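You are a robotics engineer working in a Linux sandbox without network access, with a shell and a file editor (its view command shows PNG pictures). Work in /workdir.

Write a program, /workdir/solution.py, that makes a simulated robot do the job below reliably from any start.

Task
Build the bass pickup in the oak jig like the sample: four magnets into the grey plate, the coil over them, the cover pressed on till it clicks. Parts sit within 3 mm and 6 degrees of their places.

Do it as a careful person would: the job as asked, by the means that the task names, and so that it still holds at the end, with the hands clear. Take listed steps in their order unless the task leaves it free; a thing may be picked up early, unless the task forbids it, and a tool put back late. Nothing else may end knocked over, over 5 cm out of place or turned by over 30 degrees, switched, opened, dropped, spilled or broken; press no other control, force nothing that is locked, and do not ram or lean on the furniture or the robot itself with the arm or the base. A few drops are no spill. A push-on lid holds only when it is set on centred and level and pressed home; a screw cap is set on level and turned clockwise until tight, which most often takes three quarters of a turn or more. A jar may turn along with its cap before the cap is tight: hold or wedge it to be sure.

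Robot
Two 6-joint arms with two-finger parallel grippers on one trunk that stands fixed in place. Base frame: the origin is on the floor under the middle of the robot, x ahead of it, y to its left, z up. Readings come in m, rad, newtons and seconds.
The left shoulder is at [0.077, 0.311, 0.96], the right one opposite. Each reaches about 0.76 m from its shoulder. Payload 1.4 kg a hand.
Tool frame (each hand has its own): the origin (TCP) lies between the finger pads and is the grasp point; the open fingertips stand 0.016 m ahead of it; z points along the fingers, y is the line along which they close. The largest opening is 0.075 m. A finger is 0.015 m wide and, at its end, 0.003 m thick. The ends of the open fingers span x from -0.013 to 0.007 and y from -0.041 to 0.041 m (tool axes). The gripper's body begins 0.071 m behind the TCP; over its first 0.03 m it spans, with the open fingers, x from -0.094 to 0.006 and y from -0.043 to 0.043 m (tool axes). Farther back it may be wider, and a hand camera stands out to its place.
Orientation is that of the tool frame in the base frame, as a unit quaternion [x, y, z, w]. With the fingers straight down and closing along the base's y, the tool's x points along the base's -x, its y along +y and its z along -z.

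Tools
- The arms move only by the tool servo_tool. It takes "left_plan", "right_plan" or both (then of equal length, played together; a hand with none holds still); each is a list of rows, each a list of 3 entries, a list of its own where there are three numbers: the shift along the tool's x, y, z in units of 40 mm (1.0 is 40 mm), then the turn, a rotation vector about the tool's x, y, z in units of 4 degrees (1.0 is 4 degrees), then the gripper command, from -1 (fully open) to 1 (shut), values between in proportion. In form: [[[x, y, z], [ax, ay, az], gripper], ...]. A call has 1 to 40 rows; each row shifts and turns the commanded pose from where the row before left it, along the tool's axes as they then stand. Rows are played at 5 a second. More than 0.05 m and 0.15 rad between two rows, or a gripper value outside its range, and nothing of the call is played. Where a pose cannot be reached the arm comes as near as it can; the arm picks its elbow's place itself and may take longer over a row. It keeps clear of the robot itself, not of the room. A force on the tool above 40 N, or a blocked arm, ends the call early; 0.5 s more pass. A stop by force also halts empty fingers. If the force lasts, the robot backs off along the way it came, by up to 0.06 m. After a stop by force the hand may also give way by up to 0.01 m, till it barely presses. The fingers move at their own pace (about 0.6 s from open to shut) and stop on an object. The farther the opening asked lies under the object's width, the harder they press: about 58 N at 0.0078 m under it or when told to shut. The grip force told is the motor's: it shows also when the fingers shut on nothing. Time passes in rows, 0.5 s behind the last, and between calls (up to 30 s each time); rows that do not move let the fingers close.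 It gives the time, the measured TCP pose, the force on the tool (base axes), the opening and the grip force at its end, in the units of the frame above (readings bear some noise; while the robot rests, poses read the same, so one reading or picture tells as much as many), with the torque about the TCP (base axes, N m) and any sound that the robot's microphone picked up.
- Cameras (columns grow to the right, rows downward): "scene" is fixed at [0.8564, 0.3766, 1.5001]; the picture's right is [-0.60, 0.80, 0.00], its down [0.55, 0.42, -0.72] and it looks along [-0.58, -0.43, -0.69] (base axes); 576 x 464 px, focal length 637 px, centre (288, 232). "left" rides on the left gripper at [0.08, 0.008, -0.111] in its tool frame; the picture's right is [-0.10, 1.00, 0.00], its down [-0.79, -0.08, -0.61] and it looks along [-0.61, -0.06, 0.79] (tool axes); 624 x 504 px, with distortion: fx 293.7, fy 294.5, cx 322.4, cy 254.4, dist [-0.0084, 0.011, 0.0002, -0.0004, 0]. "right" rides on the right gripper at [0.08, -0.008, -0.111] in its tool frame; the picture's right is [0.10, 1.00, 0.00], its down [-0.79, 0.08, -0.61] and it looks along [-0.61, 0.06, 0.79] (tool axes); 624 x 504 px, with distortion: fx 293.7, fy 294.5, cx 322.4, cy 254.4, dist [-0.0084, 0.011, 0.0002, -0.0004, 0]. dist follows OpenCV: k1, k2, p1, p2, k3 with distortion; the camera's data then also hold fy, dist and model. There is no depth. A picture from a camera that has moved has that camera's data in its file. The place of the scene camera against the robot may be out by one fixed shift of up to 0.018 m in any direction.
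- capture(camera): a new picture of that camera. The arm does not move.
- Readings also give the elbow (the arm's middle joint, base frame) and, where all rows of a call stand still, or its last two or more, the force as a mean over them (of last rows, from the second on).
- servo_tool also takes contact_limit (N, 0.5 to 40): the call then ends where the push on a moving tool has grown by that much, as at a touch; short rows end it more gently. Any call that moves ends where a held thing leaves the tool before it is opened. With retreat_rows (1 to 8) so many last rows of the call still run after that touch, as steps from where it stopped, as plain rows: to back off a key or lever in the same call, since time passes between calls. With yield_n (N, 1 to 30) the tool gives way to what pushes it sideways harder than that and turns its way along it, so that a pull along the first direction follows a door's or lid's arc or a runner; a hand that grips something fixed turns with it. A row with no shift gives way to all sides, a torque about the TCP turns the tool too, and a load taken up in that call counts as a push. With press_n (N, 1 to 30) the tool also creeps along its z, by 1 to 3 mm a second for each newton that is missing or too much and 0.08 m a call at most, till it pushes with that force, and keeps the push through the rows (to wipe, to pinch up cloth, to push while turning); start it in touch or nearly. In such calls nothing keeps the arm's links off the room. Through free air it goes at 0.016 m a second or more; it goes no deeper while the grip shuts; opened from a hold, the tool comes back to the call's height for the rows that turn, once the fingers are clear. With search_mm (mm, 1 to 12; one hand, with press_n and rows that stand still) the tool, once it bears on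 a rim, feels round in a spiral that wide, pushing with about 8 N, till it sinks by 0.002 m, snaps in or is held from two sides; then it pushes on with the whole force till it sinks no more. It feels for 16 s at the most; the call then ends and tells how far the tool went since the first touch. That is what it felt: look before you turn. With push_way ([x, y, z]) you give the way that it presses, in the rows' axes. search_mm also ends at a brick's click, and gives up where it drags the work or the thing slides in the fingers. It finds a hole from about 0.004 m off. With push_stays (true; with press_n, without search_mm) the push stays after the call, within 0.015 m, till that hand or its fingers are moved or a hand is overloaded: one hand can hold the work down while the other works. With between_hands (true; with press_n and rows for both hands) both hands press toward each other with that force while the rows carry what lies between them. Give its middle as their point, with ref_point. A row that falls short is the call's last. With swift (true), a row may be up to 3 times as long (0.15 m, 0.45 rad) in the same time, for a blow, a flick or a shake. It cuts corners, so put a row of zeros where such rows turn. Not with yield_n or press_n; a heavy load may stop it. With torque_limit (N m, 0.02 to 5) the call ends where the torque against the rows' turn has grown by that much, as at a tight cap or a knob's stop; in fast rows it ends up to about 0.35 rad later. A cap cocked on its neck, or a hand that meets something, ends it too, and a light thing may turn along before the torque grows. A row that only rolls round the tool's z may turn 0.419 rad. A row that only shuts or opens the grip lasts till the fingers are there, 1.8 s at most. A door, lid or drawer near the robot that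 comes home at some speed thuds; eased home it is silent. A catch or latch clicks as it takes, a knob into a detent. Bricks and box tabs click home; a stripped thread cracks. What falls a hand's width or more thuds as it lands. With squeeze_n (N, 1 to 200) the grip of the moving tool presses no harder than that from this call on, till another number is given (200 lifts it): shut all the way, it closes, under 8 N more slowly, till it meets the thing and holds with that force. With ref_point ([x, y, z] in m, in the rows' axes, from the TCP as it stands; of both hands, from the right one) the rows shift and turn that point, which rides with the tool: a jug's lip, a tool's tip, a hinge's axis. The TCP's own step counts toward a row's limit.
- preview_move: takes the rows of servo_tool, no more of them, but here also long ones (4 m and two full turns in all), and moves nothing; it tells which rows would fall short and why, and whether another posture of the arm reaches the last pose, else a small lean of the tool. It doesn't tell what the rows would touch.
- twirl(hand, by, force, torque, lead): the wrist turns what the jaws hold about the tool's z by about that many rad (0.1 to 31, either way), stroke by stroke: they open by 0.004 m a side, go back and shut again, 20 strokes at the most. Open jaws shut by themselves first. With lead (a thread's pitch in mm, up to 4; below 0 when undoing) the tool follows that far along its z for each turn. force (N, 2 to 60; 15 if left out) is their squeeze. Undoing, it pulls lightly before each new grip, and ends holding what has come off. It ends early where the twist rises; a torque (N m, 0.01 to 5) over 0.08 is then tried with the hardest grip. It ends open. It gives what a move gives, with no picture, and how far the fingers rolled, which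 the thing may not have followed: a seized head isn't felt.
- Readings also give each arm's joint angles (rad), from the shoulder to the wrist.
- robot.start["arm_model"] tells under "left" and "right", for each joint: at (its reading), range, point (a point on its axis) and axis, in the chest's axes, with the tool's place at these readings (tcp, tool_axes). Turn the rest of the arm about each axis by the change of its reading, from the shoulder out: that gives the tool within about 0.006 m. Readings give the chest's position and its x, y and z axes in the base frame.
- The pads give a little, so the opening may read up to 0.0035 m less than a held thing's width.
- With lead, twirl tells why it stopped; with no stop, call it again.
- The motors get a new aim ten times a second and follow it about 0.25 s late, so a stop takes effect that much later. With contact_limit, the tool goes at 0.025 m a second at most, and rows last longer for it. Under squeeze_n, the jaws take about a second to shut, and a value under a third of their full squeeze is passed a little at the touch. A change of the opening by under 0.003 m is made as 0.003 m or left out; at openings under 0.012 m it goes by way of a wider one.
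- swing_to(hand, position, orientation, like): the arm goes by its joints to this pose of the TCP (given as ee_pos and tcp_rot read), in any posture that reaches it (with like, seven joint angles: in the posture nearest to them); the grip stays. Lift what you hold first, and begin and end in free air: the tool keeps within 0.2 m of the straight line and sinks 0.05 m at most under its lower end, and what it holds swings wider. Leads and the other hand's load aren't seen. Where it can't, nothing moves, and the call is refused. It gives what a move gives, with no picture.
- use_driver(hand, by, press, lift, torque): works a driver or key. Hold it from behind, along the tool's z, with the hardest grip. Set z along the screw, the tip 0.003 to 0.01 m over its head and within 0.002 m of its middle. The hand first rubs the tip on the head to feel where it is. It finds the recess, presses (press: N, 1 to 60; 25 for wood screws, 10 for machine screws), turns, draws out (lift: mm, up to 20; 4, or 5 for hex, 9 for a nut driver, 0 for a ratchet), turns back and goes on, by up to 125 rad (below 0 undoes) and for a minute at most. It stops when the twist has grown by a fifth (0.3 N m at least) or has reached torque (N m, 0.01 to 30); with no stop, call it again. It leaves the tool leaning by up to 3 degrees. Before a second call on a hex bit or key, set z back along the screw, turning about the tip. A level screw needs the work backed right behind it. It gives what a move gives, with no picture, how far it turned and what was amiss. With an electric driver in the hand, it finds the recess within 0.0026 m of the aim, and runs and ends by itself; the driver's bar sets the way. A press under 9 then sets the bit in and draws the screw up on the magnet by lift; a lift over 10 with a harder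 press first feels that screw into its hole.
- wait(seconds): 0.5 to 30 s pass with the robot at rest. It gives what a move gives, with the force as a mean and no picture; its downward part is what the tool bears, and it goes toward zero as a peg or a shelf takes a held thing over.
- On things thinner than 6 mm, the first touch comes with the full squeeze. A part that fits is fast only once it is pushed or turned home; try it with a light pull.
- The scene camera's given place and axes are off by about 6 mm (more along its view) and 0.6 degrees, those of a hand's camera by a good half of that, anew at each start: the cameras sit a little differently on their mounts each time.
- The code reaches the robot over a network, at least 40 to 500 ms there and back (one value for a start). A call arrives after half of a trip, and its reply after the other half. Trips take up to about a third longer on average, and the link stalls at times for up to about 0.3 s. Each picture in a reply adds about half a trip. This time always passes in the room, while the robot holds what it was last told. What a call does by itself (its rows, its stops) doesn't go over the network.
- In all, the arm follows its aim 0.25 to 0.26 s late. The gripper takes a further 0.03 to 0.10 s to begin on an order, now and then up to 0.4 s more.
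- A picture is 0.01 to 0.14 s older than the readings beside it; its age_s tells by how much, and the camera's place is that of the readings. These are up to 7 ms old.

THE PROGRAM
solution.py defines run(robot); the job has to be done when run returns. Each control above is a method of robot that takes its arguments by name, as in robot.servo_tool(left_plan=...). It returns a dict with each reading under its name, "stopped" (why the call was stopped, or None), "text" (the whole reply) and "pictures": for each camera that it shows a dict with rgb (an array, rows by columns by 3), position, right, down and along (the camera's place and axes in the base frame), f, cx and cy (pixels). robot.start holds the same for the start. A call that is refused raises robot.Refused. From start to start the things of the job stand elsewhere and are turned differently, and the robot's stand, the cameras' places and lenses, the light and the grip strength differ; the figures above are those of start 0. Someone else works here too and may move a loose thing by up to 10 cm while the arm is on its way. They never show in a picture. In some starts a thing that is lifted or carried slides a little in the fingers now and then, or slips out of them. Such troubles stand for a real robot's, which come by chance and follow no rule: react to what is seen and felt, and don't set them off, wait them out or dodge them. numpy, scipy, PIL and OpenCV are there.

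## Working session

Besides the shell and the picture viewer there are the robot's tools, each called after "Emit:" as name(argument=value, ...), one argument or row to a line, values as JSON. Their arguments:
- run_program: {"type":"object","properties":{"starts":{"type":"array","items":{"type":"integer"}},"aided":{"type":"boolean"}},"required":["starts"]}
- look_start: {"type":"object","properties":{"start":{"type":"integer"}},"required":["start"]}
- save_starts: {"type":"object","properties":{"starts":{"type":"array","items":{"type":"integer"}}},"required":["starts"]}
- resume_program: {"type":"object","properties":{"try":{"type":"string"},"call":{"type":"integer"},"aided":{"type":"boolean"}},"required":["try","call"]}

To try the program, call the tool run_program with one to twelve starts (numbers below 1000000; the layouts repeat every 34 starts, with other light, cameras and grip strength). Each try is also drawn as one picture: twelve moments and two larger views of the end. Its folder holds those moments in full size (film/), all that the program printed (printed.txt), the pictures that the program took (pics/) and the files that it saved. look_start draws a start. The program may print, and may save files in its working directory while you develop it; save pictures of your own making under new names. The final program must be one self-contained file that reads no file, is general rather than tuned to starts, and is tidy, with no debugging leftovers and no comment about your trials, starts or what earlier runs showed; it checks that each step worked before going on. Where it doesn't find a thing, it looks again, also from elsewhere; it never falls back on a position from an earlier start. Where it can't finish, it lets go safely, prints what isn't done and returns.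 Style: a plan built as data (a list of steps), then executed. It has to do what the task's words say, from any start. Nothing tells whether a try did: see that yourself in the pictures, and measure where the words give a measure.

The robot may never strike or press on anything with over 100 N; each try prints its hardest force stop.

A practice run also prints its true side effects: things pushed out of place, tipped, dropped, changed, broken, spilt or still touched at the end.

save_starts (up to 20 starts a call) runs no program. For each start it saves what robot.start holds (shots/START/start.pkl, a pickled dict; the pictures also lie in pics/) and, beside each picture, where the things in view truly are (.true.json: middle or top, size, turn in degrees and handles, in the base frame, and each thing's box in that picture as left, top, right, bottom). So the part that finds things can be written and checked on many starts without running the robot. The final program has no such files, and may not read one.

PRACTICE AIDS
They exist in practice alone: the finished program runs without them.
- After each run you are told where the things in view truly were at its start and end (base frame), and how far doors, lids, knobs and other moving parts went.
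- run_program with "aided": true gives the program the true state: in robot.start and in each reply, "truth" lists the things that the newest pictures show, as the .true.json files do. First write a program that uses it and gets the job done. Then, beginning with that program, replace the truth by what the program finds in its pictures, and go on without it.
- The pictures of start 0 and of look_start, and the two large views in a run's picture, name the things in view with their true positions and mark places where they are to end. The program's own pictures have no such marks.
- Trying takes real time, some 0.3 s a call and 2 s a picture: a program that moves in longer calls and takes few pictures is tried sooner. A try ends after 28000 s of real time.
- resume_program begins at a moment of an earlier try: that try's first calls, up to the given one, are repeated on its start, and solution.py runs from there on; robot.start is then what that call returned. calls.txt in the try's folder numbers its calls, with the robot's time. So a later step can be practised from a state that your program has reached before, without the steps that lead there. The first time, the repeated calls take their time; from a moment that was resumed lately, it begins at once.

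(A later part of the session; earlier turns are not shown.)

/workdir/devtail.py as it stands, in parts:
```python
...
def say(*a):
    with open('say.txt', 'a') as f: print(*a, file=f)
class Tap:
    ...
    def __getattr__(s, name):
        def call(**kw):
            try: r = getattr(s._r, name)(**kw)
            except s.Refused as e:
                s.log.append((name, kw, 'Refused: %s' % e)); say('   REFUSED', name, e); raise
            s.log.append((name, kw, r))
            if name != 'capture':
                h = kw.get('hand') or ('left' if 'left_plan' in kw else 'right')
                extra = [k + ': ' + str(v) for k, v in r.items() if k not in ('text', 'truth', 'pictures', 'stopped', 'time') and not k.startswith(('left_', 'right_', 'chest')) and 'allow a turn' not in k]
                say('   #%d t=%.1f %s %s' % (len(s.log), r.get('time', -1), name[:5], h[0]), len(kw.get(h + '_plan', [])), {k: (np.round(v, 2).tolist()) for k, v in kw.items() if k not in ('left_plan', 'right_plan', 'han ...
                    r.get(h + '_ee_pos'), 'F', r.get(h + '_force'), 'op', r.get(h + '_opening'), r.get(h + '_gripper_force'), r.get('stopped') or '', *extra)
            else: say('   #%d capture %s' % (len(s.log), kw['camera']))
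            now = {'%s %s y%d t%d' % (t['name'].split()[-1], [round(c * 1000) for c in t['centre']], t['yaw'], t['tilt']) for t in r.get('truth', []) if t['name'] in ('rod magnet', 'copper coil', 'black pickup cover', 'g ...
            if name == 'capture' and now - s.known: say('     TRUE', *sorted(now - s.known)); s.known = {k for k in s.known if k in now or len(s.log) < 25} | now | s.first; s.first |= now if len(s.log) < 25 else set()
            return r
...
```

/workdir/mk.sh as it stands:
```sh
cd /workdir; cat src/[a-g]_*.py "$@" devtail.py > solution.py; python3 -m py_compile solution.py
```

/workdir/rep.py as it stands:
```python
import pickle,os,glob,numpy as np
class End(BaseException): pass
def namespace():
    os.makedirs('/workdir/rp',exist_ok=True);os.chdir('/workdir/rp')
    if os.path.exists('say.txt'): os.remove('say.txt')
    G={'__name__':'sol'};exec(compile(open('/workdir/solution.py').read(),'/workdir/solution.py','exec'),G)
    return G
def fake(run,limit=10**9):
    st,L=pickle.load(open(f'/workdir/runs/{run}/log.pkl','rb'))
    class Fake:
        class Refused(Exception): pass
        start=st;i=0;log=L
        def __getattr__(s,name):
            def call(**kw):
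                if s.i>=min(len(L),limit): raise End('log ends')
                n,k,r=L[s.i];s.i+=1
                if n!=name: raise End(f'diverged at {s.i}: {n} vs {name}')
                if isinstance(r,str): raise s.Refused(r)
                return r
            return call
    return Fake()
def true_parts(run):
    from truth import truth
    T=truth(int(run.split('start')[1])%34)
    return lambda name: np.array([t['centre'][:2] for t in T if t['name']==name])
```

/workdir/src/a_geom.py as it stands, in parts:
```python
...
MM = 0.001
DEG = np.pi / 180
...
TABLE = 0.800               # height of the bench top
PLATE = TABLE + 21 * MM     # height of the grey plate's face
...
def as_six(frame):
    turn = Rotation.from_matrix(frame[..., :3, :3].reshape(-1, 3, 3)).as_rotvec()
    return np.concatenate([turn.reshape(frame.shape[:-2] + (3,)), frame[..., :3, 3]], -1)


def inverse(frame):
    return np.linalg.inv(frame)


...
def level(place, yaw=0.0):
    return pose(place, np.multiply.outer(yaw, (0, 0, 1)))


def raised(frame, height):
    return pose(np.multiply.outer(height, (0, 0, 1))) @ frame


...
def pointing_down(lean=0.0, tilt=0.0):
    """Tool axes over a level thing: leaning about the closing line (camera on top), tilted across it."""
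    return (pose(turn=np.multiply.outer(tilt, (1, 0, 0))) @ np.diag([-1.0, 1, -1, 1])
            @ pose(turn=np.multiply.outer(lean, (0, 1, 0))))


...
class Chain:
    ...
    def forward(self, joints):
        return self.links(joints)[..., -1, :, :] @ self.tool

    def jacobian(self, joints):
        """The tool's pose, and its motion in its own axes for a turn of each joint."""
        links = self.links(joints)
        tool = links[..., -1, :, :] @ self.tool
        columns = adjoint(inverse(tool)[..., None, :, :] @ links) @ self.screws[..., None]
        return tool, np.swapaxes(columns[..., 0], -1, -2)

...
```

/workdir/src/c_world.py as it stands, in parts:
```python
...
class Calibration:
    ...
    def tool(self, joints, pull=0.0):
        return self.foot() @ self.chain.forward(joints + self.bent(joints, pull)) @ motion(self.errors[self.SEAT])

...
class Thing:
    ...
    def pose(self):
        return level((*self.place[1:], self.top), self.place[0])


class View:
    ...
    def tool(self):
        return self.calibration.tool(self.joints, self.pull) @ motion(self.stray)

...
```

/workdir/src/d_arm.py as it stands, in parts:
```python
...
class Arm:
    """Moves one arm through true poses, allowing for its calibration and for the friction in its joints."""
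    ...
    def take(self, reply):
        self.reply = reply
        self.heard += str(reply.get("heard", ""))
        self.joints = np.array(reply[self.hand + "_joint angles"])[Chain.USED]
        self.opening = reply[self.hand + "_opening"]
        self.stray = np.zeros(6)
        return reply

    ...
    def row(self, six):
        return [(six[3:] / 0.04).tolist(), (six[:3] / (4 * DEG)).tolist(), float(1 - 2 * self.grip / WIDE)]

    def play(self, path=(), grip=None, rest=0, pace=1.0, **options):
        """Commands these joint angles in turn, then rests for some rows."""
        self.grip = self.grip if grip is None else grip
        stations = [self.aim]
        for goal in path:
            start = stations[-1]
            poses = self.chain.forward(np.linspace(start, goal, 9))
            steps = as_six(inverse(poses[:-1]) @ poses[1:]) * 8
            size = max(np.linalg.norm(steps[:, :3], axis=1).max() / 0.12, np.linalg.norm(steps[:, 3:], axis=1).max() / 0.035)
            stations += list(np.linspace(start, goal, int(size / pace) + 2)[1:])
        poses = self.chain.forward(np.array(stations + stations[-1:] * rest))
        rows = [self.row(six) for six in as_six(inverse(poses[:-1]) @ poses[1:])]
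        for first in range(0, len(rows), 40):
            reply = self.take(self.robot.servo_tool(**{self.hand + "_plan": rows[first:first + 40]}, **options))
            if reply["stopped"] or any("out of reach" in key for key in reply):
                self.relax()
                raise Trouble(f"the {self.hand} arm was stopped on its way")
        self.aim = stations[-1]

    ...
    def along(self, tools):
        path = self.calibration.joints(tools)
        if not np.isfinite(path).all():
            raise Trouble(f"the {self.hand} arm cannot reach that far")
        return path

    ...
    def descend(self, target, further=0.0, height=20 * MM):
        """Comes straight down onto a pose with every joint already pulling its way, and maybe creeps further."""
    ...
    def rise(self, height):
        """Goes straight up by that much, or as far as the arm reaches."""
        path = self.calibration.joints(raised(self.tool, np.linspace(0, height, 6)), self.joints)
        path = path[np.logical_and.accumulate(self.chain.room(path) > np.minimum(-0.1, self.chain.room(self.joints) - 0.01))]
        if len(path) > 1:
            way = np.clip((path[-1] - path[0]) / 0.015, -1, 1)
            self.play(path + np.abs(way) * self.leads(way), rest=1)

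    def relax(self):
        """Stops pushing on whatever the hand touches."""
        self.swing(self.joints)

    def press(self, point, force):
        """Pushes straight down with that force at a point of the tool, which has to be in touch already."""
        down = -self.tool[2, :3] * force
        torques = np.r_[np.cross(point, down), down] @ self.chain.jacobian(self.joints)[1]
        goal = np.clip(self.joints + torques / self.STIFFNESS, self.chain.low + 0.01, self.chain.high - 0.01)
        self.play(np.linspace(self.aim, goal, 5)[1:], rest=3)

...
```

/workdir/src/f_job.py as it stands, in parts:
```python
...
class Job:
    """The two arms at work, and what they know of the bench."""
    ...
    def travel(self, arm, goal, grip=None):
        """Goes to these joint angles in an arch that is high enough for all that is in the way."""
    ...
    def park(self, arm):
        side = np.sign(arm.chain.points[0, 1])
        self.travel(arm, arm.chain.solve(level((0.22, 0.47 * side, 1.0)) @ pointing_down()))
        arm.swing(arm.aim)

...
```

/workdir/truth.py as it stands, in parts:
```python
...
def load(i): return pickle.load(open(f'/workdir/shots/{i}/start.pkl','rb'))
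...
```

```bash
cd /workdir; cat > t12.py <<'E'
E
cat > t12.py <<'E'
from rep import *
G=namespace();globals().update({k:v for k,v in G.items() if not k.startswith('__')})
for run in ('022_start136','022_start137','022_start165'):
    f=fake(run);arm=Arm(f,'right')
    i=[i for i,(n,k,r) in enumerate(f.log) if n=='servo_tool' and (r.get('heard')=='snap' or 'snap' in str(r.get('heard')) or r['stopped'])][0]
    arm.take(f.log[i-1][2])
    for force in (20,24,28):
        point=np.array([0,0,.016]);down=-arm.tool[2,:3]*force
        tq=np.r_[np.cross(point,down),down]@arm.chain.jacobian(arm.joints)[1]
        d=tq/arm.STIFFNESS;six=as_six(inverse(arm.chain.forward(arm.joints))@arm.chain.forward(arm.joints+d))
        print(run,force,d.round(3),np.linalg.norm(six[:3]).round(3),np.linalg.norm(six[3:]).round(3))
    print(f.log[i][2]['text'][:400].replace('\n',' | '))
E
python3 t12.py
```

```text
022_start136 20 [-0.    0.13  0.07  0.11  0.23 -0.  ] 0.394 0.133
022_start136 24 [-0.    0.16  0.09  0.14  0.28 -0.  ] 0.472 0.158
022_start136 28 [-0.    0.18  0.1   0.16  0.32 -0.  ] 0.55 0.183
time: 406.6 | left_ee_pos: [0.2194, 0.4687, 1.0008] | left_tcp_rot: [0.0, 1.0, -0.001, 0.002] | left_force: [-1.1, 0.5, -0.6] | left_mean force: [1.5, 0.76, 0.26] | left_ft_torque: [0.0, 0.0, 0.0] | left_opening: 0.0452 | left_gripper_force: 0.1 | left_joint angles: [-0.695, -0.03, 0.0, 1.772, 1.4, 1.567, -0.695] | left_elbow: [0.069, 0.3081, 1.224] | right_ee_pos: [0.5327, 0.0028, 0.8575] | right_tcp_rot: [0.67, 0.691
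022_start137 20 [-0.    0.1   0.06  0.02  0.2   0.01] 0.272 0.087
022_start137 24 [-0.    0.12  0.07  0.02  0.24  0.01] 0.326 0.104
022_start137 28 [-0.    0.15  0.08  0.02  0.28  0.01] 0.38 0.12
time: 404.4 | left_ee_pos: [0.2174, 0.4695, 1.0006] | left_tcp_rot: [-0.001, 1.0, 0.004, 0.0] | left_force: [0.2, 0.2, 0.1] | left_mean force: [-0.09, 0.15, 0.01] | left_ft_torque: [-0.02, -0.03, 0.0] | left_opening: 0.02 | left_gripper_force: 0.1 | left_joint angles: [-0.696, -0.037, 0.0, 1.78, 1.393, 1.578, -0.693] | left_elbow: [0.0678, 0.3068, 1.2241] | right_ee_pos: [0.4843, -0.155, 0.8466] | right_tcp_rot: [0.733
022_start165 20 [-0.    0.13  0.08  0.1   0.08 -0.  ] 0.322 0.113
022_start165 24 [-0.    0.16  0.09  0.12  0.1  -0.  ] 0.386 0.134
022_start165 28 [-0.    0.18  0.11  0.14  0.12 -0.  ] 0.451 0.155
time: 374.8 | left_ee_pos: [0.217, 0.4673, 0.9989] | left_tcp_rot: [-0.002, 1.0, -0.005, 0.0] | left_force: [1.4, 0.3, -0.5] | left_mean force: [0.72, 0.56, 0.4] | left_ft_torque: [0.02, -0.09, 0.04] | left_opening: 0.0386 | left_gripper_force: 0.0 | left_joint angles: [-0.7, -0.031, 0.0, 1.782, 1.398, 1.564, -0.696] | left_elbow: [0.069, 0.3073, 1.2239] | right_ee_pos: [0.4796, 0.051, 0.8484] | right_tcp_rot: [-0.68, 
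```

```bash
cd /workdir; grep -n "snap" runs/022_start165/say.txt | cut -c1-120; tail -n 12 runs/022_start165/calls.txt | cut -c1-110; cat > x5.py <<'E'

def run(robot):
    st, L = pickle.load(open('/workdir/runs/022_start165/log.pkl', 'rb'))
    now = robot.start
    robot.start = st
    arm = Arm(robot, 'right')
    arm.take(now)
    arm.relax()
    tip = np.array([-0.006, 0, 0.016])
    for force in (10, 20, 24, 26, 28, 30, 32, 34, 36):
        try:
            arm.press(tip, force)
        except Trouble:
            break
        six = as_six(inverse(arm.chain.forward(arm.joints)) @ arm.chain.forward(arm.aim))
        say('press', force, arm.reply.get('right_mean force'), (arm.aim - arm.joints), np.linalg.norm(six[:3]), np.linalg.norm(six[3:]))
    arm.relax()
    for force in (8, 16, 22, 26, 30):
        arm.take(robot.servo_tool(right_plan=[arm.row(np.zeros(6))] * 15, press_n=force, push_way=(-arm.tool[2, :3]).tolist(), push_stays=True))
        say('builtin', force, arm.reply.get('right_mean force'))
    arm.relax()
E
sh mk.sh x5.py
```

```text
602:   #230 t=374.8 servo r 7  [0.4796, 0.051, 0.8484] F [-3.6, -2.2, 22.2] op 0.015 0.2  heard: snap
224 361.6 s capture
225 363.0 s servo_tool
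226 366.1 s servo_tool
227 368.3 s servo_tool
228 370.4 s servo_tool
229 372.6 s servo_tool
230 374.8 s servo_tool
231 377.7 s servo_tool
232 379.9 s servo_tool
233 380.1 s capture
234 386.4 s servo_tool
235 387.3 s swing_to
```

Emit:
resume_program(
  try="022_start165",
  call=227,
)

```text
start 165: the program ran to its end; ended at 388 s after 10 calls; force stops 0; side effects: none; picture: runs/023_start165/film.png
truly, at the start (base frame, m): copper coil middle [0.425, 0.198, 0.806], turned 144.0 degrees; rod magnet middle [0.428, 0.134, 0.81], turned -70.0 degrees; rod magnet middle [0.31, -0.085, 0.81], turned 15.0 degrees; rod magnet middle [0.427, 0.277, 0.81], turned 38.0 degrees; rod magnet middle [0.425, -0.029, 0.81], turned 20.0 degrees; black pickup cover middle [0.363, -0.04, 0.808], turned 101.0 degrees
truly, at the end (base frame, m): copper coil middle [0.485, 0.05, 0.827], turned -90.0 degrees; rod magnet middle [0.485, 0.041, 0.826], turned -66.0 degrees; rod magnet middle [0.485, 0.06, 0.826], turned 42.0 degrees; rod magnet middle [0.485, 0.022, 0.826], turned 31.0 degrees; rod magnet middle [0.485, 0.079, 0.826], turned 25.0 degrees; black pickup cover middle [0.484, 0.05, 0.83], turned 89.0 degrees; grey bobbin plate middle [0.485, 0.05, 0.817], turned -90.0 degrees; ink pad lid middle [0.585, -0.015, 0.814], turned to -0.0 degrees (shut 0.0, open 115.0); black ink pad middle [0.587, -0.015, 0.806], turned -90.0 degrees; mounted sample pickup middle [0.48, -0.1, 0.814], turned -90.0 degrees; rubber stamp middle [0.6, 0.09, 0.839], turned -90.0 degrees; mahogany offcut middle [0.68, -0.14, 0.822], turned -90.0 degrees; sanding block middle [0.76, -0.01, 0.815], turned 0.0 degrees; open wax tin middle [0.76, 0.1, 0.81], turned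 -105.0 degrees; maple finish sample middle [0.67, 0.27, 0.806], turned -86.0 degrees; white index card middle [0.63, 0.41, 0.8], turned -90.0 degrees
truly, parts that move: ink pad lid turns from 0 (shut) to 115 (open) degrees: -0 at the start, -0 to -0 on the way, -0 at the end; control plate volume knob turns from 0 (shut) to 300 (open) degrees: 0 at the start, 0 to 0 on the way, 0 at the end
nc 'multiply' output from dtype('float64') to dtype('bool') with casting rule 'same_kind'
```

```bash
cd /workdir; cut -c1-260 runs/023_start165/say.txt | head -40
```

```text
   #1 t=369.3 swing r 0  [0.4847, 0.0545, 0.859] F [1.3, 0.0, 1.0] op 0.015 0.5 
   #2 t=371.5 servo r 7  [0.4739, 0.0391, 0.827] F [-3.3, -1.1, 1.6] op 0.075 0.6 
press 10 [-3.67, -2.65, 2.42] [-0.    0.03  0.01  0.03  0.01  0.  ] 0.072010031857167 0.02321252535271854
   #3 t=373.6 servo r 7  [0.4734, 0.0329, 0.8165] F [1.6, 2.7, 17.6] op 0.0748 0.0 
press 20 [1.32, 1.83, 17.86] [-0.    0.12  0.06  0.08  0.05  0.01] 0.2637150185045835 0.09387688704127332
   #4 t=375.8 servo r 7  [0.4723, 0.0319, 0.8137] F [-4.5, -2.3, 22.6] op 0.0746 0.1 
press 24 [-3.39, -0.24, 22.73] [-0.01  0.15  0.08  0.08  0.06  0.  ] 0.3158805786288293 0.11761967584302506
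   #5 t=377.9 servo r 7  [0.4712, 0.0318, 0.812] F [-2.2, -1.6, 25.0] op 0.0746 0.0 
press 26 [-3.07, -0.64, 25.21] [-0.01  0.16  0.09  0.08  0.06 -0.  ] 0.3410760818534234 0.12809405923393483
   #6 t=380.1 servo r 7  [0.4704, 0.0317, 0.8106] F [1.4, 1.9, 27.8] op 0.0746 0.1 
press 28 [1.81, 1.87, 27.14] [-0.    0.18  0.09  0.09  0.08 -0.  ] 0.3663160401526636 0.13547177757364684
   #7 t=382.0 servo r 7  [0.475, 0.0376, 0.8197] F [1.2, 0.4, 1.9] op 0.0749 0.0 stopped in row 6 (right hand): the arm was blocked (hand on something outside); the commanded pose is now the measured one stops so far: 1 stopped in row 6 (right hand): the arm w
   #8 t=383.0 swing r 0  [0.4756, 0.0378, 0.8213] F [6.4, 4.8, 1.1] op 0.0749 0.1  stops so far: 1
   #9 t=383.9 swing r 0  [0.4755, 0.0377, 0.8211] F [-0.8, -0.7, 0.1] op 0.0749 0.0  stops so far: 1
Traceback (most recent call last):
  File "solution.py", line 1309, in run
    try: _run(tap)
         ~~~~^^^^^
  File "solution.py", line 1272, in run
    arm.take(robot.servo_tool(right_plan=[arm.row(np.zeros(6))] * 15, press_n=force, push_way=(-arm.tool[2, :3]).tolist(), push_stays=True))
             ~~~~~~~~~~~~~~~~^^^^^^^^^^^^^^^^^^^^^^^^^^^^^^^^^^^^^^^^^^^^^^^^^^^^^^^^^^^^^^^^^^^^^^^^^^^^^^^^^^^^^^^^^^^^^^^^^^^^^^^^^^^^^^
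  File "solution.py", line 1292, in call
    say('   #%d t=%.1f %s %s' % (len(s.log), r.get('time', -1), name[:5], h[0]), len(kw.get(h + '_plan', [])), {k: (np.round(v, 2).tolist()) for k, v in kw.items() if k not in ('left_plan', 'right_plan', 'hand', 'position', 'orientation', 'like')} or '',
                                                                                                                    ~~~~~~~~^^^^^^
numpy._core._exceptions._UFuncOutputCastingError: Cannot cast ufunc 'multiply' output from dtype('float64') to dtype('bool') with casting rule 'same_kind'
```

```bash
cd /workdir; sed -i "s/{k: (np.round(v, 2).tolist()) for/{k: (np.round(np.array(v, float), 2).tolist()) for/; s/r.get('stopped') or '', \*extra)/(r.get('stopped') or '')[:70], *[e[:80] for e in extra])/" devtail.py; cat > x5.py <<'E'

def run(robot):
    job = Job(robot)
    arm = job.arms[0]
    arm.grip = 0
    job.park(job.arms[1])
    for lean, yaw in ((-40, 20), (-28, 20)):
        target = level((0.585, -0.1, PLATE), yaw * DEG) @ pointing_down(lean * DEG) @ pose((0, 0, -0.016))
        job.travel(arm, arm.along(raised(target, 0.05)))
        arm.descend(raised(target, 0.015), 0.03)
        arm.relax()
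        tip = np.array([0, 0, 0.016])
        for force in (10, 16, 20, 22, 24, 26, 28, 30):
            try:
                arm.press(tip, force)
            except Trouble:
                break
            six = as_six(inverse(arm.chain.forward(arm.joints)) @ arm.chain.forward(arm.aim))
            say('press', force, arm.reply.get('right_mean force'), (arm.aim - arm.joints), np.linalg.norm(six[:3]), np.linalg.norm(six[3:]))
        arm.relax()
        for force in (8, 16, 22, 26, 30):
            arm.take(robot.servo_tool(right_plan=[arm.row(np.zeros(6))] * 15, press_n=force, push_way=(-arm.tool[2, :3]).tolist(), push_stays=True))
            say('builtin', force, arm.reply.get('right_mean force'), arm.joints)
        arm.relax()
        arm.rise(0.04)
E
sh mk.sh x5.py
```

```text
(no output)
```

Emit:
run_program(
  starts=[156],
)

```text
start 156: the program ran to its end; ended at 76 s after 34 calls; force stops 2, the hardest at 40 N; side effects: none; picture: runs/024_start156/film.png
truly, at the start (base frame, m): copper coil middle [0.5, -0.058, 0.806], turned 70.0 degrees; rod magnet middle [0.418, 0.06, 0.81], turned -41.0 degrees; rod magnet middle [0.507, 0.139, 0.81], turned 88.0 degrees; rod magnet middle [0.498, 0.058, 0.81], turned -79.0 degrees; rod magnet middle [0.436, -0.196, 0.81], turned -30.0 degrees; black pickup cover middle [0.416, -0.043, 0.808], turned -91.0 degrees; grey bobbin plate middle [0.585, -0.1, 0.817], turned -90.0 degrees; mounted sample pickup middle [0.58, -0.25, 0.814], turned -90.0 degrees
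truly, at the end (base frame, m): copper coil middle [0.5, -0.058, 0.806], turned 70.0 degrees; rod magnet middle [0.418, 0.06, 0.81], turned -41.0 degrees; rod magnet middle [0.507, 0.139, 0.81], turned 88.0 degrees; rod magnet middle [0.498, 0.058, 0.81], turned -79.0 degrees; rod magnet middle [0.436, -0.196, 0.81], turned -30.0 degrees; black pickup cover middle [0.416, -0.043, 0.808], turned -91.0 degrees; grey bobbin plate middle [0.585, -0.1, 0.817], turned -90.0 degrees; rubber stamp middle [0.7, -0.06, 0.839], turned -90.0 degrees; ink pad lid middle [0.685, -0.165, 0.814], turned to -0.0 degrees (shut 0.0, open 115.0); black ink pad middle [0.687, -0.165, 0.806], turned -90.0 degrees; mounted sample pickup middle [0.58, -0.25, 0.814], turned -90.0 degrees; mahogany offcut middle [0.78, -0.29, 0.822], turned -90.0 degrees; open wax tin middle [0.86, -0.05, 0.81], turned -105.0 degrees; sanding block middle [0.86, -0.16, 0.815], turned 0.0 degrees; maple finish sample middle [0.77, 0.12, 0.806], turned -86.0 degrees; white index card middle [0.73, 0.26, 0.8], turned -90.0 degrees
truly, parts that move: ink pad lid turns from 0 (shut) to 115 (open) degrees: -0 at the start, -0 to -0 on the way, -0 at the end
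```

```bash
cd /workdir; cut -c1-200 runs/024_start156/say.txt | tail -n +5 | head -60; python3 - <<'E'
import pickle
st,L=pickle.load(open('/workdir/runs/024_start156/log.pkl','rb'))
for n,k,r in L:
    if 'press_n' in k: print([ (a,b) for a,b in r.items() if not a.startswith(('left_','right_','chest','text','pictures'))])
E
```

```text
   #5 t=12.8 servo r 20  [0.5843, -0.0998, 0.8328] F [-0.4, -0.5, 2.8] op 0.0 40.1 
   #6 t=13.6 swing r 0  [0.5844, -0.0995, 0.8334] F [-3.3, -1.4, -0.4] op 0.0 39.9 
   #7 t=15.6 servo r 7  [0.5821, -0.1006, 0.8306] F [1.0, 0.0, 9.4] op 0.0 40.4 
press 10 [0.36, 0.03, 8.78] [-0.    0.07  0.04  0.13 -0.    0.  ] 0.23582860338749193 0.08038209154828868
   #8 t=18.1 servo r 7  [0.5903, -0.0982, 0.8365] F [0.8, 0.4, 0.1] op 0.0 40.5 stopped in row 7 (right hand): the arm was blocked (hand on something  stops so far: 1 stopped in row 7 (right hand): th
   #9 t=18.9 swing r 0  [0.5877, -0.0981, 0.8355] F [1.8, -0.3, -0.7] op 0.0 39.8  stops so far: 1
   #10 t=19.7 swing r 0  [0.5875, -0.0985, 0.835] F [-3.0, -1.8, -0.6] op 0.0 39.5  stops so far: 1
   #11 t=23.3 servo r 15 {'press_n': 8.0, 'push_way': [0.66, -0.0, 0.75], 'push_stays': 1.0} [0.6008, -0.0935, 0.8287] F [-4.3, -1.5, 9.6] op 0.0 40.7  stops so far: 1
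builtin 8 [-2.6, -1.18, 6.07] [0.37 0.81 1.49 0.02 1.58 0.02]
   #12 t=26.9 servo r 15 {'press_n': 16.0, 'push_way': [0.71, -0.0, 0.71], 'push_stays': 1.0} [0.6008, -0.0931, 0.8277] F [-11.2, -4.7, 18.4] op 0.0 40.1  stops so far: 1
builtin 16 [-10.22, -3.88, 16.96] [0.37 0.81 1.5  0.01 1.58 0.02]
   #13 t=30.5 servo r 15 {'press_n': 22.0, 'push_way': [0.71, -0.0, 0.7], 'push_stays': 1.0} [0.6012, -0.0933, 0.827] F [-16.6, -5.7, 24.1] op 0.0 40.0  stops so far: 1
builtin 22 [-15.74, -6.13, 22.86] [0.37 0.81 1.5  0.   1.58 0.02]
   #14 t=31.6 servo r 15 {'press_n': 26.0, 'push_way': [0.71, -0.0, 0.7], 'push_stays': 1.0} [0.6034, -0.0944, 0.8298] F [-2.2, 0.4, 1.8] op 0.0 0.0 stopped in row 3 (right hand): the force on the too
builtin 26 [-17.52, -7.05, 23.84] [0.36 0.81 1.5  0.   1.58 0.01]
   #15 t=35.3 servo r 15 {'press_n': 30.0, 'push_way': [0.72, -0.0, 0.7], 'push_stays': 1.0} [0.6277, -0.0846, 0.8093] F [-9.4, -4.1, 17.0] op 0.0 0.1  stops so far: 2, the hardest at 40 N
builtin 30 [-5.54, -2.44, 9.68] [ 0.36  0.9   1.49 -0.2   1.58  0.02]
   #16 t=36.2 swing r 0  [0.6291, -0.0857, 0.8118] F [2.2, 1.4, -1.1] op 0.0 0.0  stops so far: 2, the hardest at 40 N
   #17 t=38.2 servo r 7  [0.628, -0.0872, 0.8478] F [0.1, 0.5, -3.1] op 0.0 0.0  stops so far: 2, the hardest at 40 N
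   #18 t=40.4 servo r 8  [0.5834, -0.1021, 0.8996] F [-8.3, -3.7, -0.9] op 0.0 0.1  stops so far: 2, the hardest at 40 N
   #19 t=41.4 servo r 2  [0.5851, -0.1032, 0.8911] F [5.7, 1.9, 1.3] op 0.0 0.1  stops so far: 2, the hardest at 40 N
   #20 t=46.0 servo r 20  [0.5857, -0.0997, 0.8352] F [-0.4, -1.0, 3.5] op 0.0 0.5  stops so far: 2, the hardest at 40 N
   #21 t=46.8 swing r 0  [0.5864, -0.0997, 0.8361] F [-1.1, -0.3, -1.0] op 0.0 0.2  stops so far: 2, the hardest at 40 N
   #22 t=48.9 servo r 7  [0.584, -0.0998, 0.8338] F [2.4, 1.3, 9.2] op 0.0 0.0  stops so far: 2, the hardest at 40 N
press 10 [0.38, -0.07, 9.04] [-0.    0.07  0.04  0.08 -0.   -0.  ] 0.18660328780492114 0.06545975402658027
   #23 t=50.9 servo r 7  [0.5825, -0.1004, 0.8315] F [1.5, 0.7, 15.5] op 0.0 0.0  stops so far: 2, the hardest at 40 N
press 16 [1.49, 0.08, 15.94] [ 0.    0.11  0.06  0.13 -0.    0.  ] 0.2968450365630708 0.10314491539721306
   #24 t=52.9 servo r 7  [0.5812, -0.1004, 0.8305] F [-2.0, -2.5, 18.9] op 0.0 0.1  stops so far: 2, the hardest at 40 N
press 20 [-1.92, -1.08, 19.12] [ 0.    0.13  0.08  0.16 -0.    0.  ] 0.3740240990734214 0.12933955636776315
   #25 t=55.4 servo r 7  [0.5893, -0.099, 0.8364] F [2.0, 0.1, 1.2] op 0.0 0.1 stopped in row 7 (right hand): the arm was blocked (hand on something  stops so far: 3, the hardest at 40 N stopped in ro
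   #26 t=56.2 swing r 0  [0.588, -0.1008, 0.8354] F [-5.7, -1.1, 0.7] op 0.0 0.1  stops so far: 3, the hardest at 40 N
   #27 t=57.0 swing r 0  [0.588, -0.1008, 0.8358] F [-1.6, -0.7, 0.3] op 0.0 0.0  stops so far: 3, the hardest at 40 N
   #28 t=60.6 servo r 15 {'press_n': 8.0, 'push_way': [0.49, -0.0, 0.87], 'push_stays': 1.0} [0.5907, -0.0998, 0.8339] F [-1.6, 0.1, 9.6] op 0.0 0.0  stops so far: 3, the hardest at 40 N
builtin 8 [0.82, 0.55, 7.5] [0.36 0.93 1.1  0.55 1.58 0.02]
   #29 t=64.2 servo r 15 {'press_n': 16.0, 'push_way': [0.5, -0.0, 0.87], 'push_stays': 1.0} [0.5905, -0.0992, 0.8329] F [-5.7, -1.6, 16.7] op 0.0 0.0  stops so far: 3, the hardest at 40 N
builtin 16 [-3.32, -0.93, 15.68] [0.36 0.93 1.11 0.54 1.58 0.02]
   #30 t=67.8 servo r 15 {'press_n': 22.0, 'push_way': [0.51, -0.0, 0.86], 'push_stays': 1.0} [0.5909, -0.0995, 0.832] F [-7.3, -2.5, 21.8] op 0.0 0.3  stops so far: 3, the hardest at 40 N
builtin 22 [-7.82, -2.75, 22.02] [0.36 0.93 1.12 0.53 1.58 0.02]
   #31 t=69.0 servo r 15 {'press_n': 26.0, 'push_way': [0.51, -0.0, 0.86], 'push_stays': 1.0} [0.6043, -0.094, 0.8326] F [2.3, 1.5, 0.0] op 0.0 0.1 stopped in row 4 (right hand): the force on the tool
builtin 26 [-11.2, -3.93, 21.45] [0.36 0.94 1.12 0.46 1.58 0.02]
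   #32 t=72.6 servo r 15 {'press_n': 30.0, 'push_way': [0.56, -0.0, 0.83], 'push_stays': 1.0} [0.6049, -0.0934, 0.8294] F [-16.3, -5.8, 25.0] op 0.0 0.1  stops so far: 4, the hardest at 40 N
builtin 30 [-5.67, -2.23, 18.06] [0.36 0.94 1.14 0.43 1.58 0.02]
   #33 t=73.5 swing r 0  [0.6043, -0.0933, 0.8328] F [-1.8, 0.0, 0.1] op 0.0 0.0  stops so far: 4, the hardest at 40 N
   #34 t=75.5 servo r 7  [0.6036, -0.0944, 0.8699] F [-1.1, -0.1, -3.3] op 0.0 0.1  stops so far: 4, the hardest at 40 N
[('stopped', None), ('time', 23.3), ("right joints allow a turn about the tool's z of", [2.094, -2.094]), ('stops so far', 1)]
[('stopped', None), ('time', 26.9), ("right joints allow a turn about the tool's z of", [2.094, -2.094]), ('stops so far', 1)]
[('stopped', None), ('time', 30.5), ("right joints allow a turn about the tool's z of", [2.094, -2.094]), ('stops so far', 1)]
[('stopped', 'stopped in row 3 (right hand): the force on the tool passed its limit at 40 N (the readings are from after the stop); the commanded pose is now the measured one'), ('time', 31.6), ("right joints allow a turn about the tool's z of", [2.094, -2.094]), ('stops so far', '2, the hardest at 40 N'), ('stopped in row 3 (right hand)', 'the force on the tool passed its limit at 40 N (the readings are from after the stop); the commanded pose is now the measured one')]
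[('stopped', None), ('time', 35.3), ("right joints allow a turn about the tool's z of", [2.094, -2.094]), ('stops so far', '2, the hardest at 40 N')]
[('stopped', None), ('time', 60.6), ("right joints allow a turn about the tool's z of", [2.094, -2.094]), ('stops so far', '3, the hardest at 40 N')]
[('stopped', None), ('time', 64.2), ("right joints allow a turn about the tool's z of", [2.094, -2.094]), ('stops so far', '3, the hardest at 40 N')]
[('stopped', None), ('time', 67.8), ("right joints allow a turn about the tool's z of", [2.094, -2.094]), ('stops so far', '3, the hardest at 40 N')]
[('stopped', 'stopped in row 4 (right hand): the force on the tool passed its limit at 40 N (the readings are from after the stop); the commanded pose is now the measured one'), ('time', 69.0), ("right joints allow a turn about the tool's z of", [2.094, -2.094]), ('stops so far', '4, the hardest at 40 N'), ('stopped in row 4 (right hand)', 'the force on the tool passed its limit at 40 N (the readings are from after the stop); the commanded pose is now the measured one')]
[('stopped', None), ('time', 72.6), ("right joints allow a turn about the tool's z of", [2.094, -2.094]), ('stops so far', '4, the hardest at 40 N')]
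```

```bash
cd /workdir; cat > x5.py <<'E'

def run(robot):
    job = Job(robot)
    arm = job.arms[0]
    arm.grip = 14 * MM
    job.park(job.arms[1])
    tip = np.array([0, 0, 0.016])
    def land(lean, yaw):
        target = level((0.585, -0.1, PLATE), yaw * DEG) @ pointing_down(lean * DEG) @ pose((0, 0, -0.016))
        job.travel(arm, arm.along(raised(target, 0.04)))
        arm.descend(raised(target, 0.015), 0.025)
        arm.relax()
    for lean, yaw, tilted in ((-28, 20, 0), (-28, 20, 1), (-20, 20, 1)):
        land(lean, yaw)
        slope = arm.chain.jacobian(arm.joints)[1][3:]
        down = -arm.tool[2, :3]
        way = slope @ (down @ slope / arm.STIFFNESS); way /= np.linalg.norm(way)
        say('LEAN', lean, 'tilted', tilted, np.arccos(way @ down) / DEG, arm.joints)
        way = way if tilted else down
        for force in (16, 22, 26, 30):
            arm.take(robot.servo_tool(right_plan=[arm.row(np.zeros(6))] * 25, press_n=force, push_way=way.tolist()))
            say('builtin', force, arm.reply.get('right_mean force'), arm.joints)
            if arm.reply['stopped']: break
        arm.relax()
        arm.rise(0.04)
    land(-20, 20)
    for force in (10, 16, 20, 22, 24, 26, 28, 30):
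        try:
            arm.press(tip, force)
        except Trouble:
            break
        six = as_six(inverse(arm.chain.forward(arm.joints)) @ arm.chain.forward(arm.aim))
        say('press', force, arm.reply.get('right_mean force'), (arm.aim - arm.joints), np.linalg.norm(six[:3]), np.linalg.norm(six[3:]))
    arm.relax()
    arm.rise(0.04)
E
sh mk.sh x5.py
```

```text
(no output)
```

Emit:
run_program(
  starts=[156],
)

```text
start 156: the program ran to its end; ended at 60 s after 21 calls; force stops 0; side effects: none; picture: runs/025_start156/film.png
truly, at the start (base frame, m): copper coil middle [0.5, -0.058, 0.806], turned 70.0 degrees; rod magnet middle [0.418, 0.06, 0.81], turned -41.0 degrees; rod magnet middle [0.507, 0.139, 0.81], turned 88.0 degrees; rod magnet middle [0.498, 0.058, 0.81], turned -79.0 degrees; rod magnet middle [0.436, -0.196, 0.81], turned -30.0 degrees; black pickup cover middle [0.416, -0.043, 0.808], turned -91.0 degrees; grey bobbin plate middle [0.585, -0.1, 0.817], turned -90.0 degrees; mounted sample pickup middle [0.58, -0.25, 0.814], turned -90.0 degrees
truly, at the end (base frame, m): copper coil middle [0.5, -0.058, 0.806], turned 70.0 degrees; rod magnet middle [0.418, 0.06, 0.81], turned -41.0 degrees; rod magnet middle [0.507, 0.139, 0.81], turned 88.0 degrees; rod magnet middle [0.498, 0.058, 0.81], turned -79.0 degrees; rod magnet middle [0.436, -0.196, 0.81], turned -30.0 degrees; black pickup cover middle [0.416, -0.043, 0.808], turned -91.0 degrees; grey bobbin plate middle [0.585, -0.1, 0.817], turned -90.0 degrees; ink pad lid middle [0.685, -0.165, 0.814], turned to -0.0 degrees (shut 0.0, open 115.0); rubber stamp middle [0.7, -0.06, 0.839], turned -90.0 degrees; black ink pad middle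 [0.687, -0.165, 0.806], turned -90.0 degrees; mounted sample pickup middle [0.58, -0.25, 0.814], turned -90.0 degrees; mahogany offcut middle [0.78, -0.29, 0.822], turned -90.0 degrees; sanding block middle [0.86, -0.16, 0.815], turned 0.0 degrees; open wax tin middle [0.86, -0.05, 0.81], turned -105.0 degrees; maple finish sample middle [0.77, 0.12, 0.806], turned -86.0 degrees; white index card middle [0.73, 0.26, 0.8], turned -90.0 degrees
truly, parts that move: ink pad lid turns from 0 (shut) to 115 (open) degrees: -0 at the start, -0 to -0 on the way, -0 at the end
hand} arm cannot reach that far")
<run_path>.Trouble: the right arm cannot reach that far
```

```bash
cd /workdir; cut -c1-200 runs/025_start156/say.txt | grep -v "^   #.*\(swing\|servo r [0-9]*  \)" | sed "s/'push_way'.*}//" | head -70
```

```text
   #1 t=3.0 servo l 12  [0.22, 0.4683, 0.9999] F [4.2, 1.8, 1.6] op 0.075 0.1 
LEAN -28 tilted 0 35.22850330598437 [0.36 0.93 1.09 0.6  1.58 0.01]
   #7 t=18.8 servo r 25 {'press_n': 16.0,  [0.5864, -0.1003, 0.832] F [-4.5, -1.9, 17.9] op 0.0136 0.0 
builtin 16 [-2.11, -0.73, 14.05] [0.37 0.93 1.12 0.56 1.59 0.01]
   #8 t=24.4 servo r 25 {'press_n': 22.0,  [0.5864, -0.1002, 0.831] F [-10.6, -3.6, 24.2] op 0.0136 0.1 
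builtin 22 [-8.81, -3.24, 22.66] [0.37 0.93 1.12 0.55 1.59 0.02]
   #9 t=30.0 servo r 25 {'press_n': 26.0,  [0.5864, -0.0998, 0.8306] F [-14.7, -5.6, 28.0] op 0.0136 0.1 
builtin 26 [-13.72, -5.04, 26.88] [0.37 0.93 1.12 0.55 1.59 0.02]
   #10 t=34.0 servo r 25 {'press_n': 30.0,  [0.5833, -0.102, 0.8347] F [2.6, 1.1, 2.4] op 0.0136 0.0 stopped in row 18 (right hand): the arm was blocked (hand on somethi
builtin 30 [-18.4, -6.76, 29.44] [0.37 0.92 1.11 0.58 1.59 0.02]
LEAN -28 tilted 1 35.21546737713274 [0.36 0.93 1.08 0.61 1.58 0.02]
   #17 t=49.8 servo r 25 {'press_n': 16.0,  [0.5814, -0.1006, 0.8285] F [-0.2, -0.1, 12.7] op 0.0136 0.0  stops so far: 1
builtin 16 [4.4, 1.45, 9.38] [0.37 0.79 1.46 0.19 1.58 0.02]
   #18 t=55.3 servo r 25 {'press_n': 22.0,  [0.5788, -0.1015, 0.8178] F [-13.2, -5.9, 26.7] op 0.0134 0.2  stops so far: 1
builtin 22 [-6.74, -2.71, 22.67] [ 0.37  0.74  1.7  -0.16  1.58  0.02]
   #19 t=57.2 servo r 25 {'press_n': 26.0,  [0.5817, -0.1011, 0.8271] F [-3.1, -1.5, 3.8] op 0.0136 0.1 stopped in row 7 (right hand): the arm was blocked (hand on some
builtin 26 [-15.55, -6.16, 31.61] [ 0.37  0.71  1.76 -0.26  1.58  0.03]
Traceback (most recent call last):
  File "solution.py", line 1323, in run
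    try: _run(tap)
         ~~~~^^^^^
  File "solution.py", line 1267, in run
    land(lean, yaw)
    ~~~~^^^^^^^^^^^
  File "solution.py", line 1263, in land
    job.travel(arm, arm.along(raised(target, 0.04)))
                    ~~~~~~~~~^^^^^^^^^^^^^^^^^^^^^^
  File "solution.py", line 615, in along
    raise Trouble(f"the {self.hand} arm cannot reach that far")
<run_path>.Trouble: the right arm cannot reach that far
```

```bash
cd /workdir; cat > x5.py <<'E'

def run(robot):
    job = Job(robot)
    arm = job.arms[0]
    arm.grip = 14 * MM
    job.park(job.arms[1])
    tip = np.array([0, 0, 0.016])
    for place, lean, yaw, h in (((0.585, -0.1, PLATE), -28, 20, 0.2), ((0.585, -0.1, PLATE), -28, 20, 0.33), ((0.585, -0.1, PLATE), -36, 20, 0.25),
                                ((0.48, -0.14, TABLE), -16, 20, 0), ((0.48, -0.14, TABLE), 0, 20, 0), ((0.48, -0.14, TABLE), 20, -70, 0)):
        target = level(place, yaw * DEG) @ pointing_down(lean * DEG) @ pose((0, 0, -0.016))
        job.travel(arm, arm.along(raised(target, 0.04)))
        arm.descend(raised(target, 0.015), 0.025)
        arm.relax()
        say('CASE', place, lean, yaw, h, arm.joints)
        for force in (6, 12, 16, 18, 20, 22, 24, 26, 28, 30, 32, 34, 36):
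            push = arm.tool[:3, :3].T @ [h * np.cos(20 * DEG), h * np.sin(20 * DEG), -1] * force
            lead = np.r_[np.cross(tip, push), push] @ arm.chain.jacobian(arm.joints)[1] / arm.STIFFNESS
            six = as_six(inverse(arm.chain.forward(arm.joints)) @ arm.chain.forward(arm.joints + lead))
            t = arm.reply['time']
            try:
                arm.play(np.linspace(arm.aim, arm.joints + lead, 5)[1:], rest=3)
            except Trouble:
                say('BLOCK', force, (lead * 1000).round(), np.linalg.norm(six[:3]).round(3), np.linalg.norm(six[3:]).round(3), robot.log[-2][2]['stopped'][:70])
                break
            six = as_six(inverse(arm.chain.forward(arm.joints)) @ arm.chain.forward(arm.aim))
            say('press', force, arm.reply.get('right_mean force'), ((arm.aim - arm.joints) * 1000).round(), np.linalg.norm(six[:3]).round(3), np.linalg.norm(six[3:]).round(3), arm.reply['right_ee_pos'])
        arm.relax()
        arm.rise(0.04)
E
sh mk.sh x5.py
```

```text
(no output)
```

Emit:
run_program(
  starts=[156],
)

```text
start 156: the program ran to its end; ended at 209 s after 112 calls; force stops 0; side effects: none; picture: runs/026_start156/film.png
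truly, at the start (base frame, m): copper coil middle [0.5, -0.058, 0.806], turned 70.0 degrees; rod magnet middle [0.418, 0.06, 0.81], turned -41.0 degrees; rod magnet middle [0.507, 0.139, 0.81], turned 88.0 degrees; rod magnet middle [0.498, 0.058, 0.81], turned -79.0 degrees; rod magnet middle [0.436, -0.196, 0.81], turned -30.0 degrees; black pickup cover middle [0.416, -0.043, 0.808], turned -91.0 degrees; grey bobbin plate middle [0.585, -0.1, 0.817], turned -90.0 degrees; mounted sample pickup middle [0.58, -0.25, 0.814], turned -90.0 degrees
truly, at the end (base frame, m): copper coil middle [0.5, -0.058, 0.806], turned 70.0 degrees; rod magnet middle [0.418, 0.06, 0.81], turned -41.0 degrees; rod magnet middle [0.507, 0.139, 0.81], turned 88.0 degrees; rod magnet middle [0.498, 0.058, 0.81], turned -79.0 degrees; rod magnet middle [0.436, -0.196, 0.81], turned -30.0 degrees; black pickup cover middle [0.416, -0.043, 0.808], turned -91.0 degrees; grey bobbin plate middle [0.585, -0.1, 0.817], turned -90.0 degrees; mounted sample pickup middle [0.58, -0.25, 0.814], turned -90.0 degrees; ink pad lid middle [0.685, -0.165, 0.814], turned to -0.0 degrees (shut 0.0, open 115.0); black ink pad middle [0.687, -0.165, 0.806], turned -90.0 degrees; rubber stamp middle [0.7, -0.06, 0.839], turned -90.0 degrees; mahogany offcut middle [0.78, -0.29, 0.822], turned -90.0 degrees; sanding block middle [0.86, -0.16, 0.815], turned 0.0 degrees; maple finish sample middle [0.77, 0.12, 0.806], turned -86.0 degrees
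truly, parts that move: ink pad lid turns from 0 (shut) to 115 (open) degrees: -0 at the start, -0 to -0 on the way, -0 at the end
```

```bash
cd /workdir; grep -v "^   #" runs/026_start156/say.txt | grep -B2 "^BLOCK\|^CASE" | grep -v "^--" | cut -c1-200; grep -v "^   #" runs/026_start156/say.txt | tail -n 2 | cut -c1-200
```

```text
CASE (0.585, -0.1, 0.8210000000000001) -28 20 0.2 [0.36 0.94 1.07 0.61 1.58 0.02]
press 26 [-3.46, -1.25, 25.74] [ -1. 164.  80.  77.  -5.   1.] 0.322 0.131 [0.5799, -0.1018, 0.8269]
press 28 [-5.2, -2.04, 26.37] [ -0. 171.  89.  78.  -5.   1.] 0.338 0.138 [0.579, -0.102, 0.8223]
BLOCK 30 [ -0. 189.  96.  77.  -6.   1.] 0.363 0.15 stopped in row 5 (right hand): the arm was blocked (hand on something 
CASE (0.585, -0.1, 0.8210000000000001) -28 20 0.33 [0.37 0.94 1.08 0.61 1.58 0.02]
press 28 [-6.86, -2.46, 27.62] [ -1. 171.  75. -14.   0.   0.] 0.233 0.121 [0.5825, -0.1002, 0.8283]
press 30 [-9.01, -3.16, 28.22] [ -1. 177.  80. -13.   0.   0.] 0.244 0.126 [0.5816, -0.1006, 0.8233]
BLOCK 32 [ -1. 195.  87. -23.   0.   0.] 0.259 0.137 stopped in row 4 (right hand): the arm was blocked (hand on something 
CASE (0.585, -0.1, 0.8210000000000001) -36 20 0.25 [0.37 0.81 1.36 0.31 1.58 0.02]
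press 26 [-6.99, -3.14, 24.63] [ -1. 157.  85. 133.   7.  -1.] 0.375 0.142 [0.5757, -0.1024, 0.825]
press 28 [-8.86, -3.72, 26.27] [  1. 167.  89. 138.   8.  -2.] 0.393 0.15 [0.574, -0.1033, 0.8209]
BLOCK 30 [ -1. 185.  94. 143.   7.  -2.] 0.422 0.162 stopped in row 5 (right hand): the arm was blocked (hand on something 
CASE (0.48, -0.14, 0.8) -16 20 0 [0.36 0.7  1.53 0.6  1.57 0.01]
press 30 [-2.73, -1.21, 28.82] [  0. 159.  92.  64.   1.   0.] 0.316 0.113 [0.4749, -0.1416, 0.8069]
press 32 [-2.21, -1.4, 31.19] [ -0. 168.  99.  66.  -0.  -0.] 0.333 0.119 [0.4746, -0.1413, 0.8067]
BLOCK 34 [  0. 180. 104.  69.  -0.   0.] 0.353 0.127 stopped in row 7 (right hand): the arm was blocked (hand on something 
CASE (0.48, -0.14, 0.8) 0 20 0 [0.36 1.02 0.95 1.15 1.57 0.01]
press 30 [0.28, -0.4, 29.67] [  -0.  163.   69. -131.    1.    0.] 0.101 0.092 [0.4826, -0.1382, 0.8126]
press 32 [1.0, 0.5, 31.08] [  -0.  163.   83. -147.    1.    0.] 0.099 0.095 [0.4815, -0.1391, 0.8092]
BLOCK 34 [  -0.  182.   85. -162.    1.    0.] 0.105 0.104 stopped in row 6 (right hand): the arm was blocked (hand on something 
CASE (0.48, -0.14, 0.8) 20 -70 0 [0.14 0.92 1.25 1.02 1.23 1.35]
press 32 [1.15, 0.34, 31.46] [ -1. 161.  81. -98. 311.   3.] 0.342 0.123 [0.4825, -0.1463, 0.8054]
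press 34 [1.93, 0.4, 33.69] [  -1.  178.   83. -107.  329.    3.] 0.363 0.132 [0.4824, -0.1464, 0.8051]
BLOCK 36 [  -1.  187.   90. -114.  350.    5.] 0.386 0.139 stopped in row 4 (right hand): the arm was blocked (hand on something 
press 34 [1.93, 0.4, 33.69] [  -1.  178.   83. -107.  329.    3.] 0.363 0.132 [0.4824, -0.1464, 0.8051]
BLOCK 36 [  -1.  187.   90. -114.  350.    5.] 0.386 0.139 stopped in row 4 (right hand): the arm was blocked (hand on something 
```

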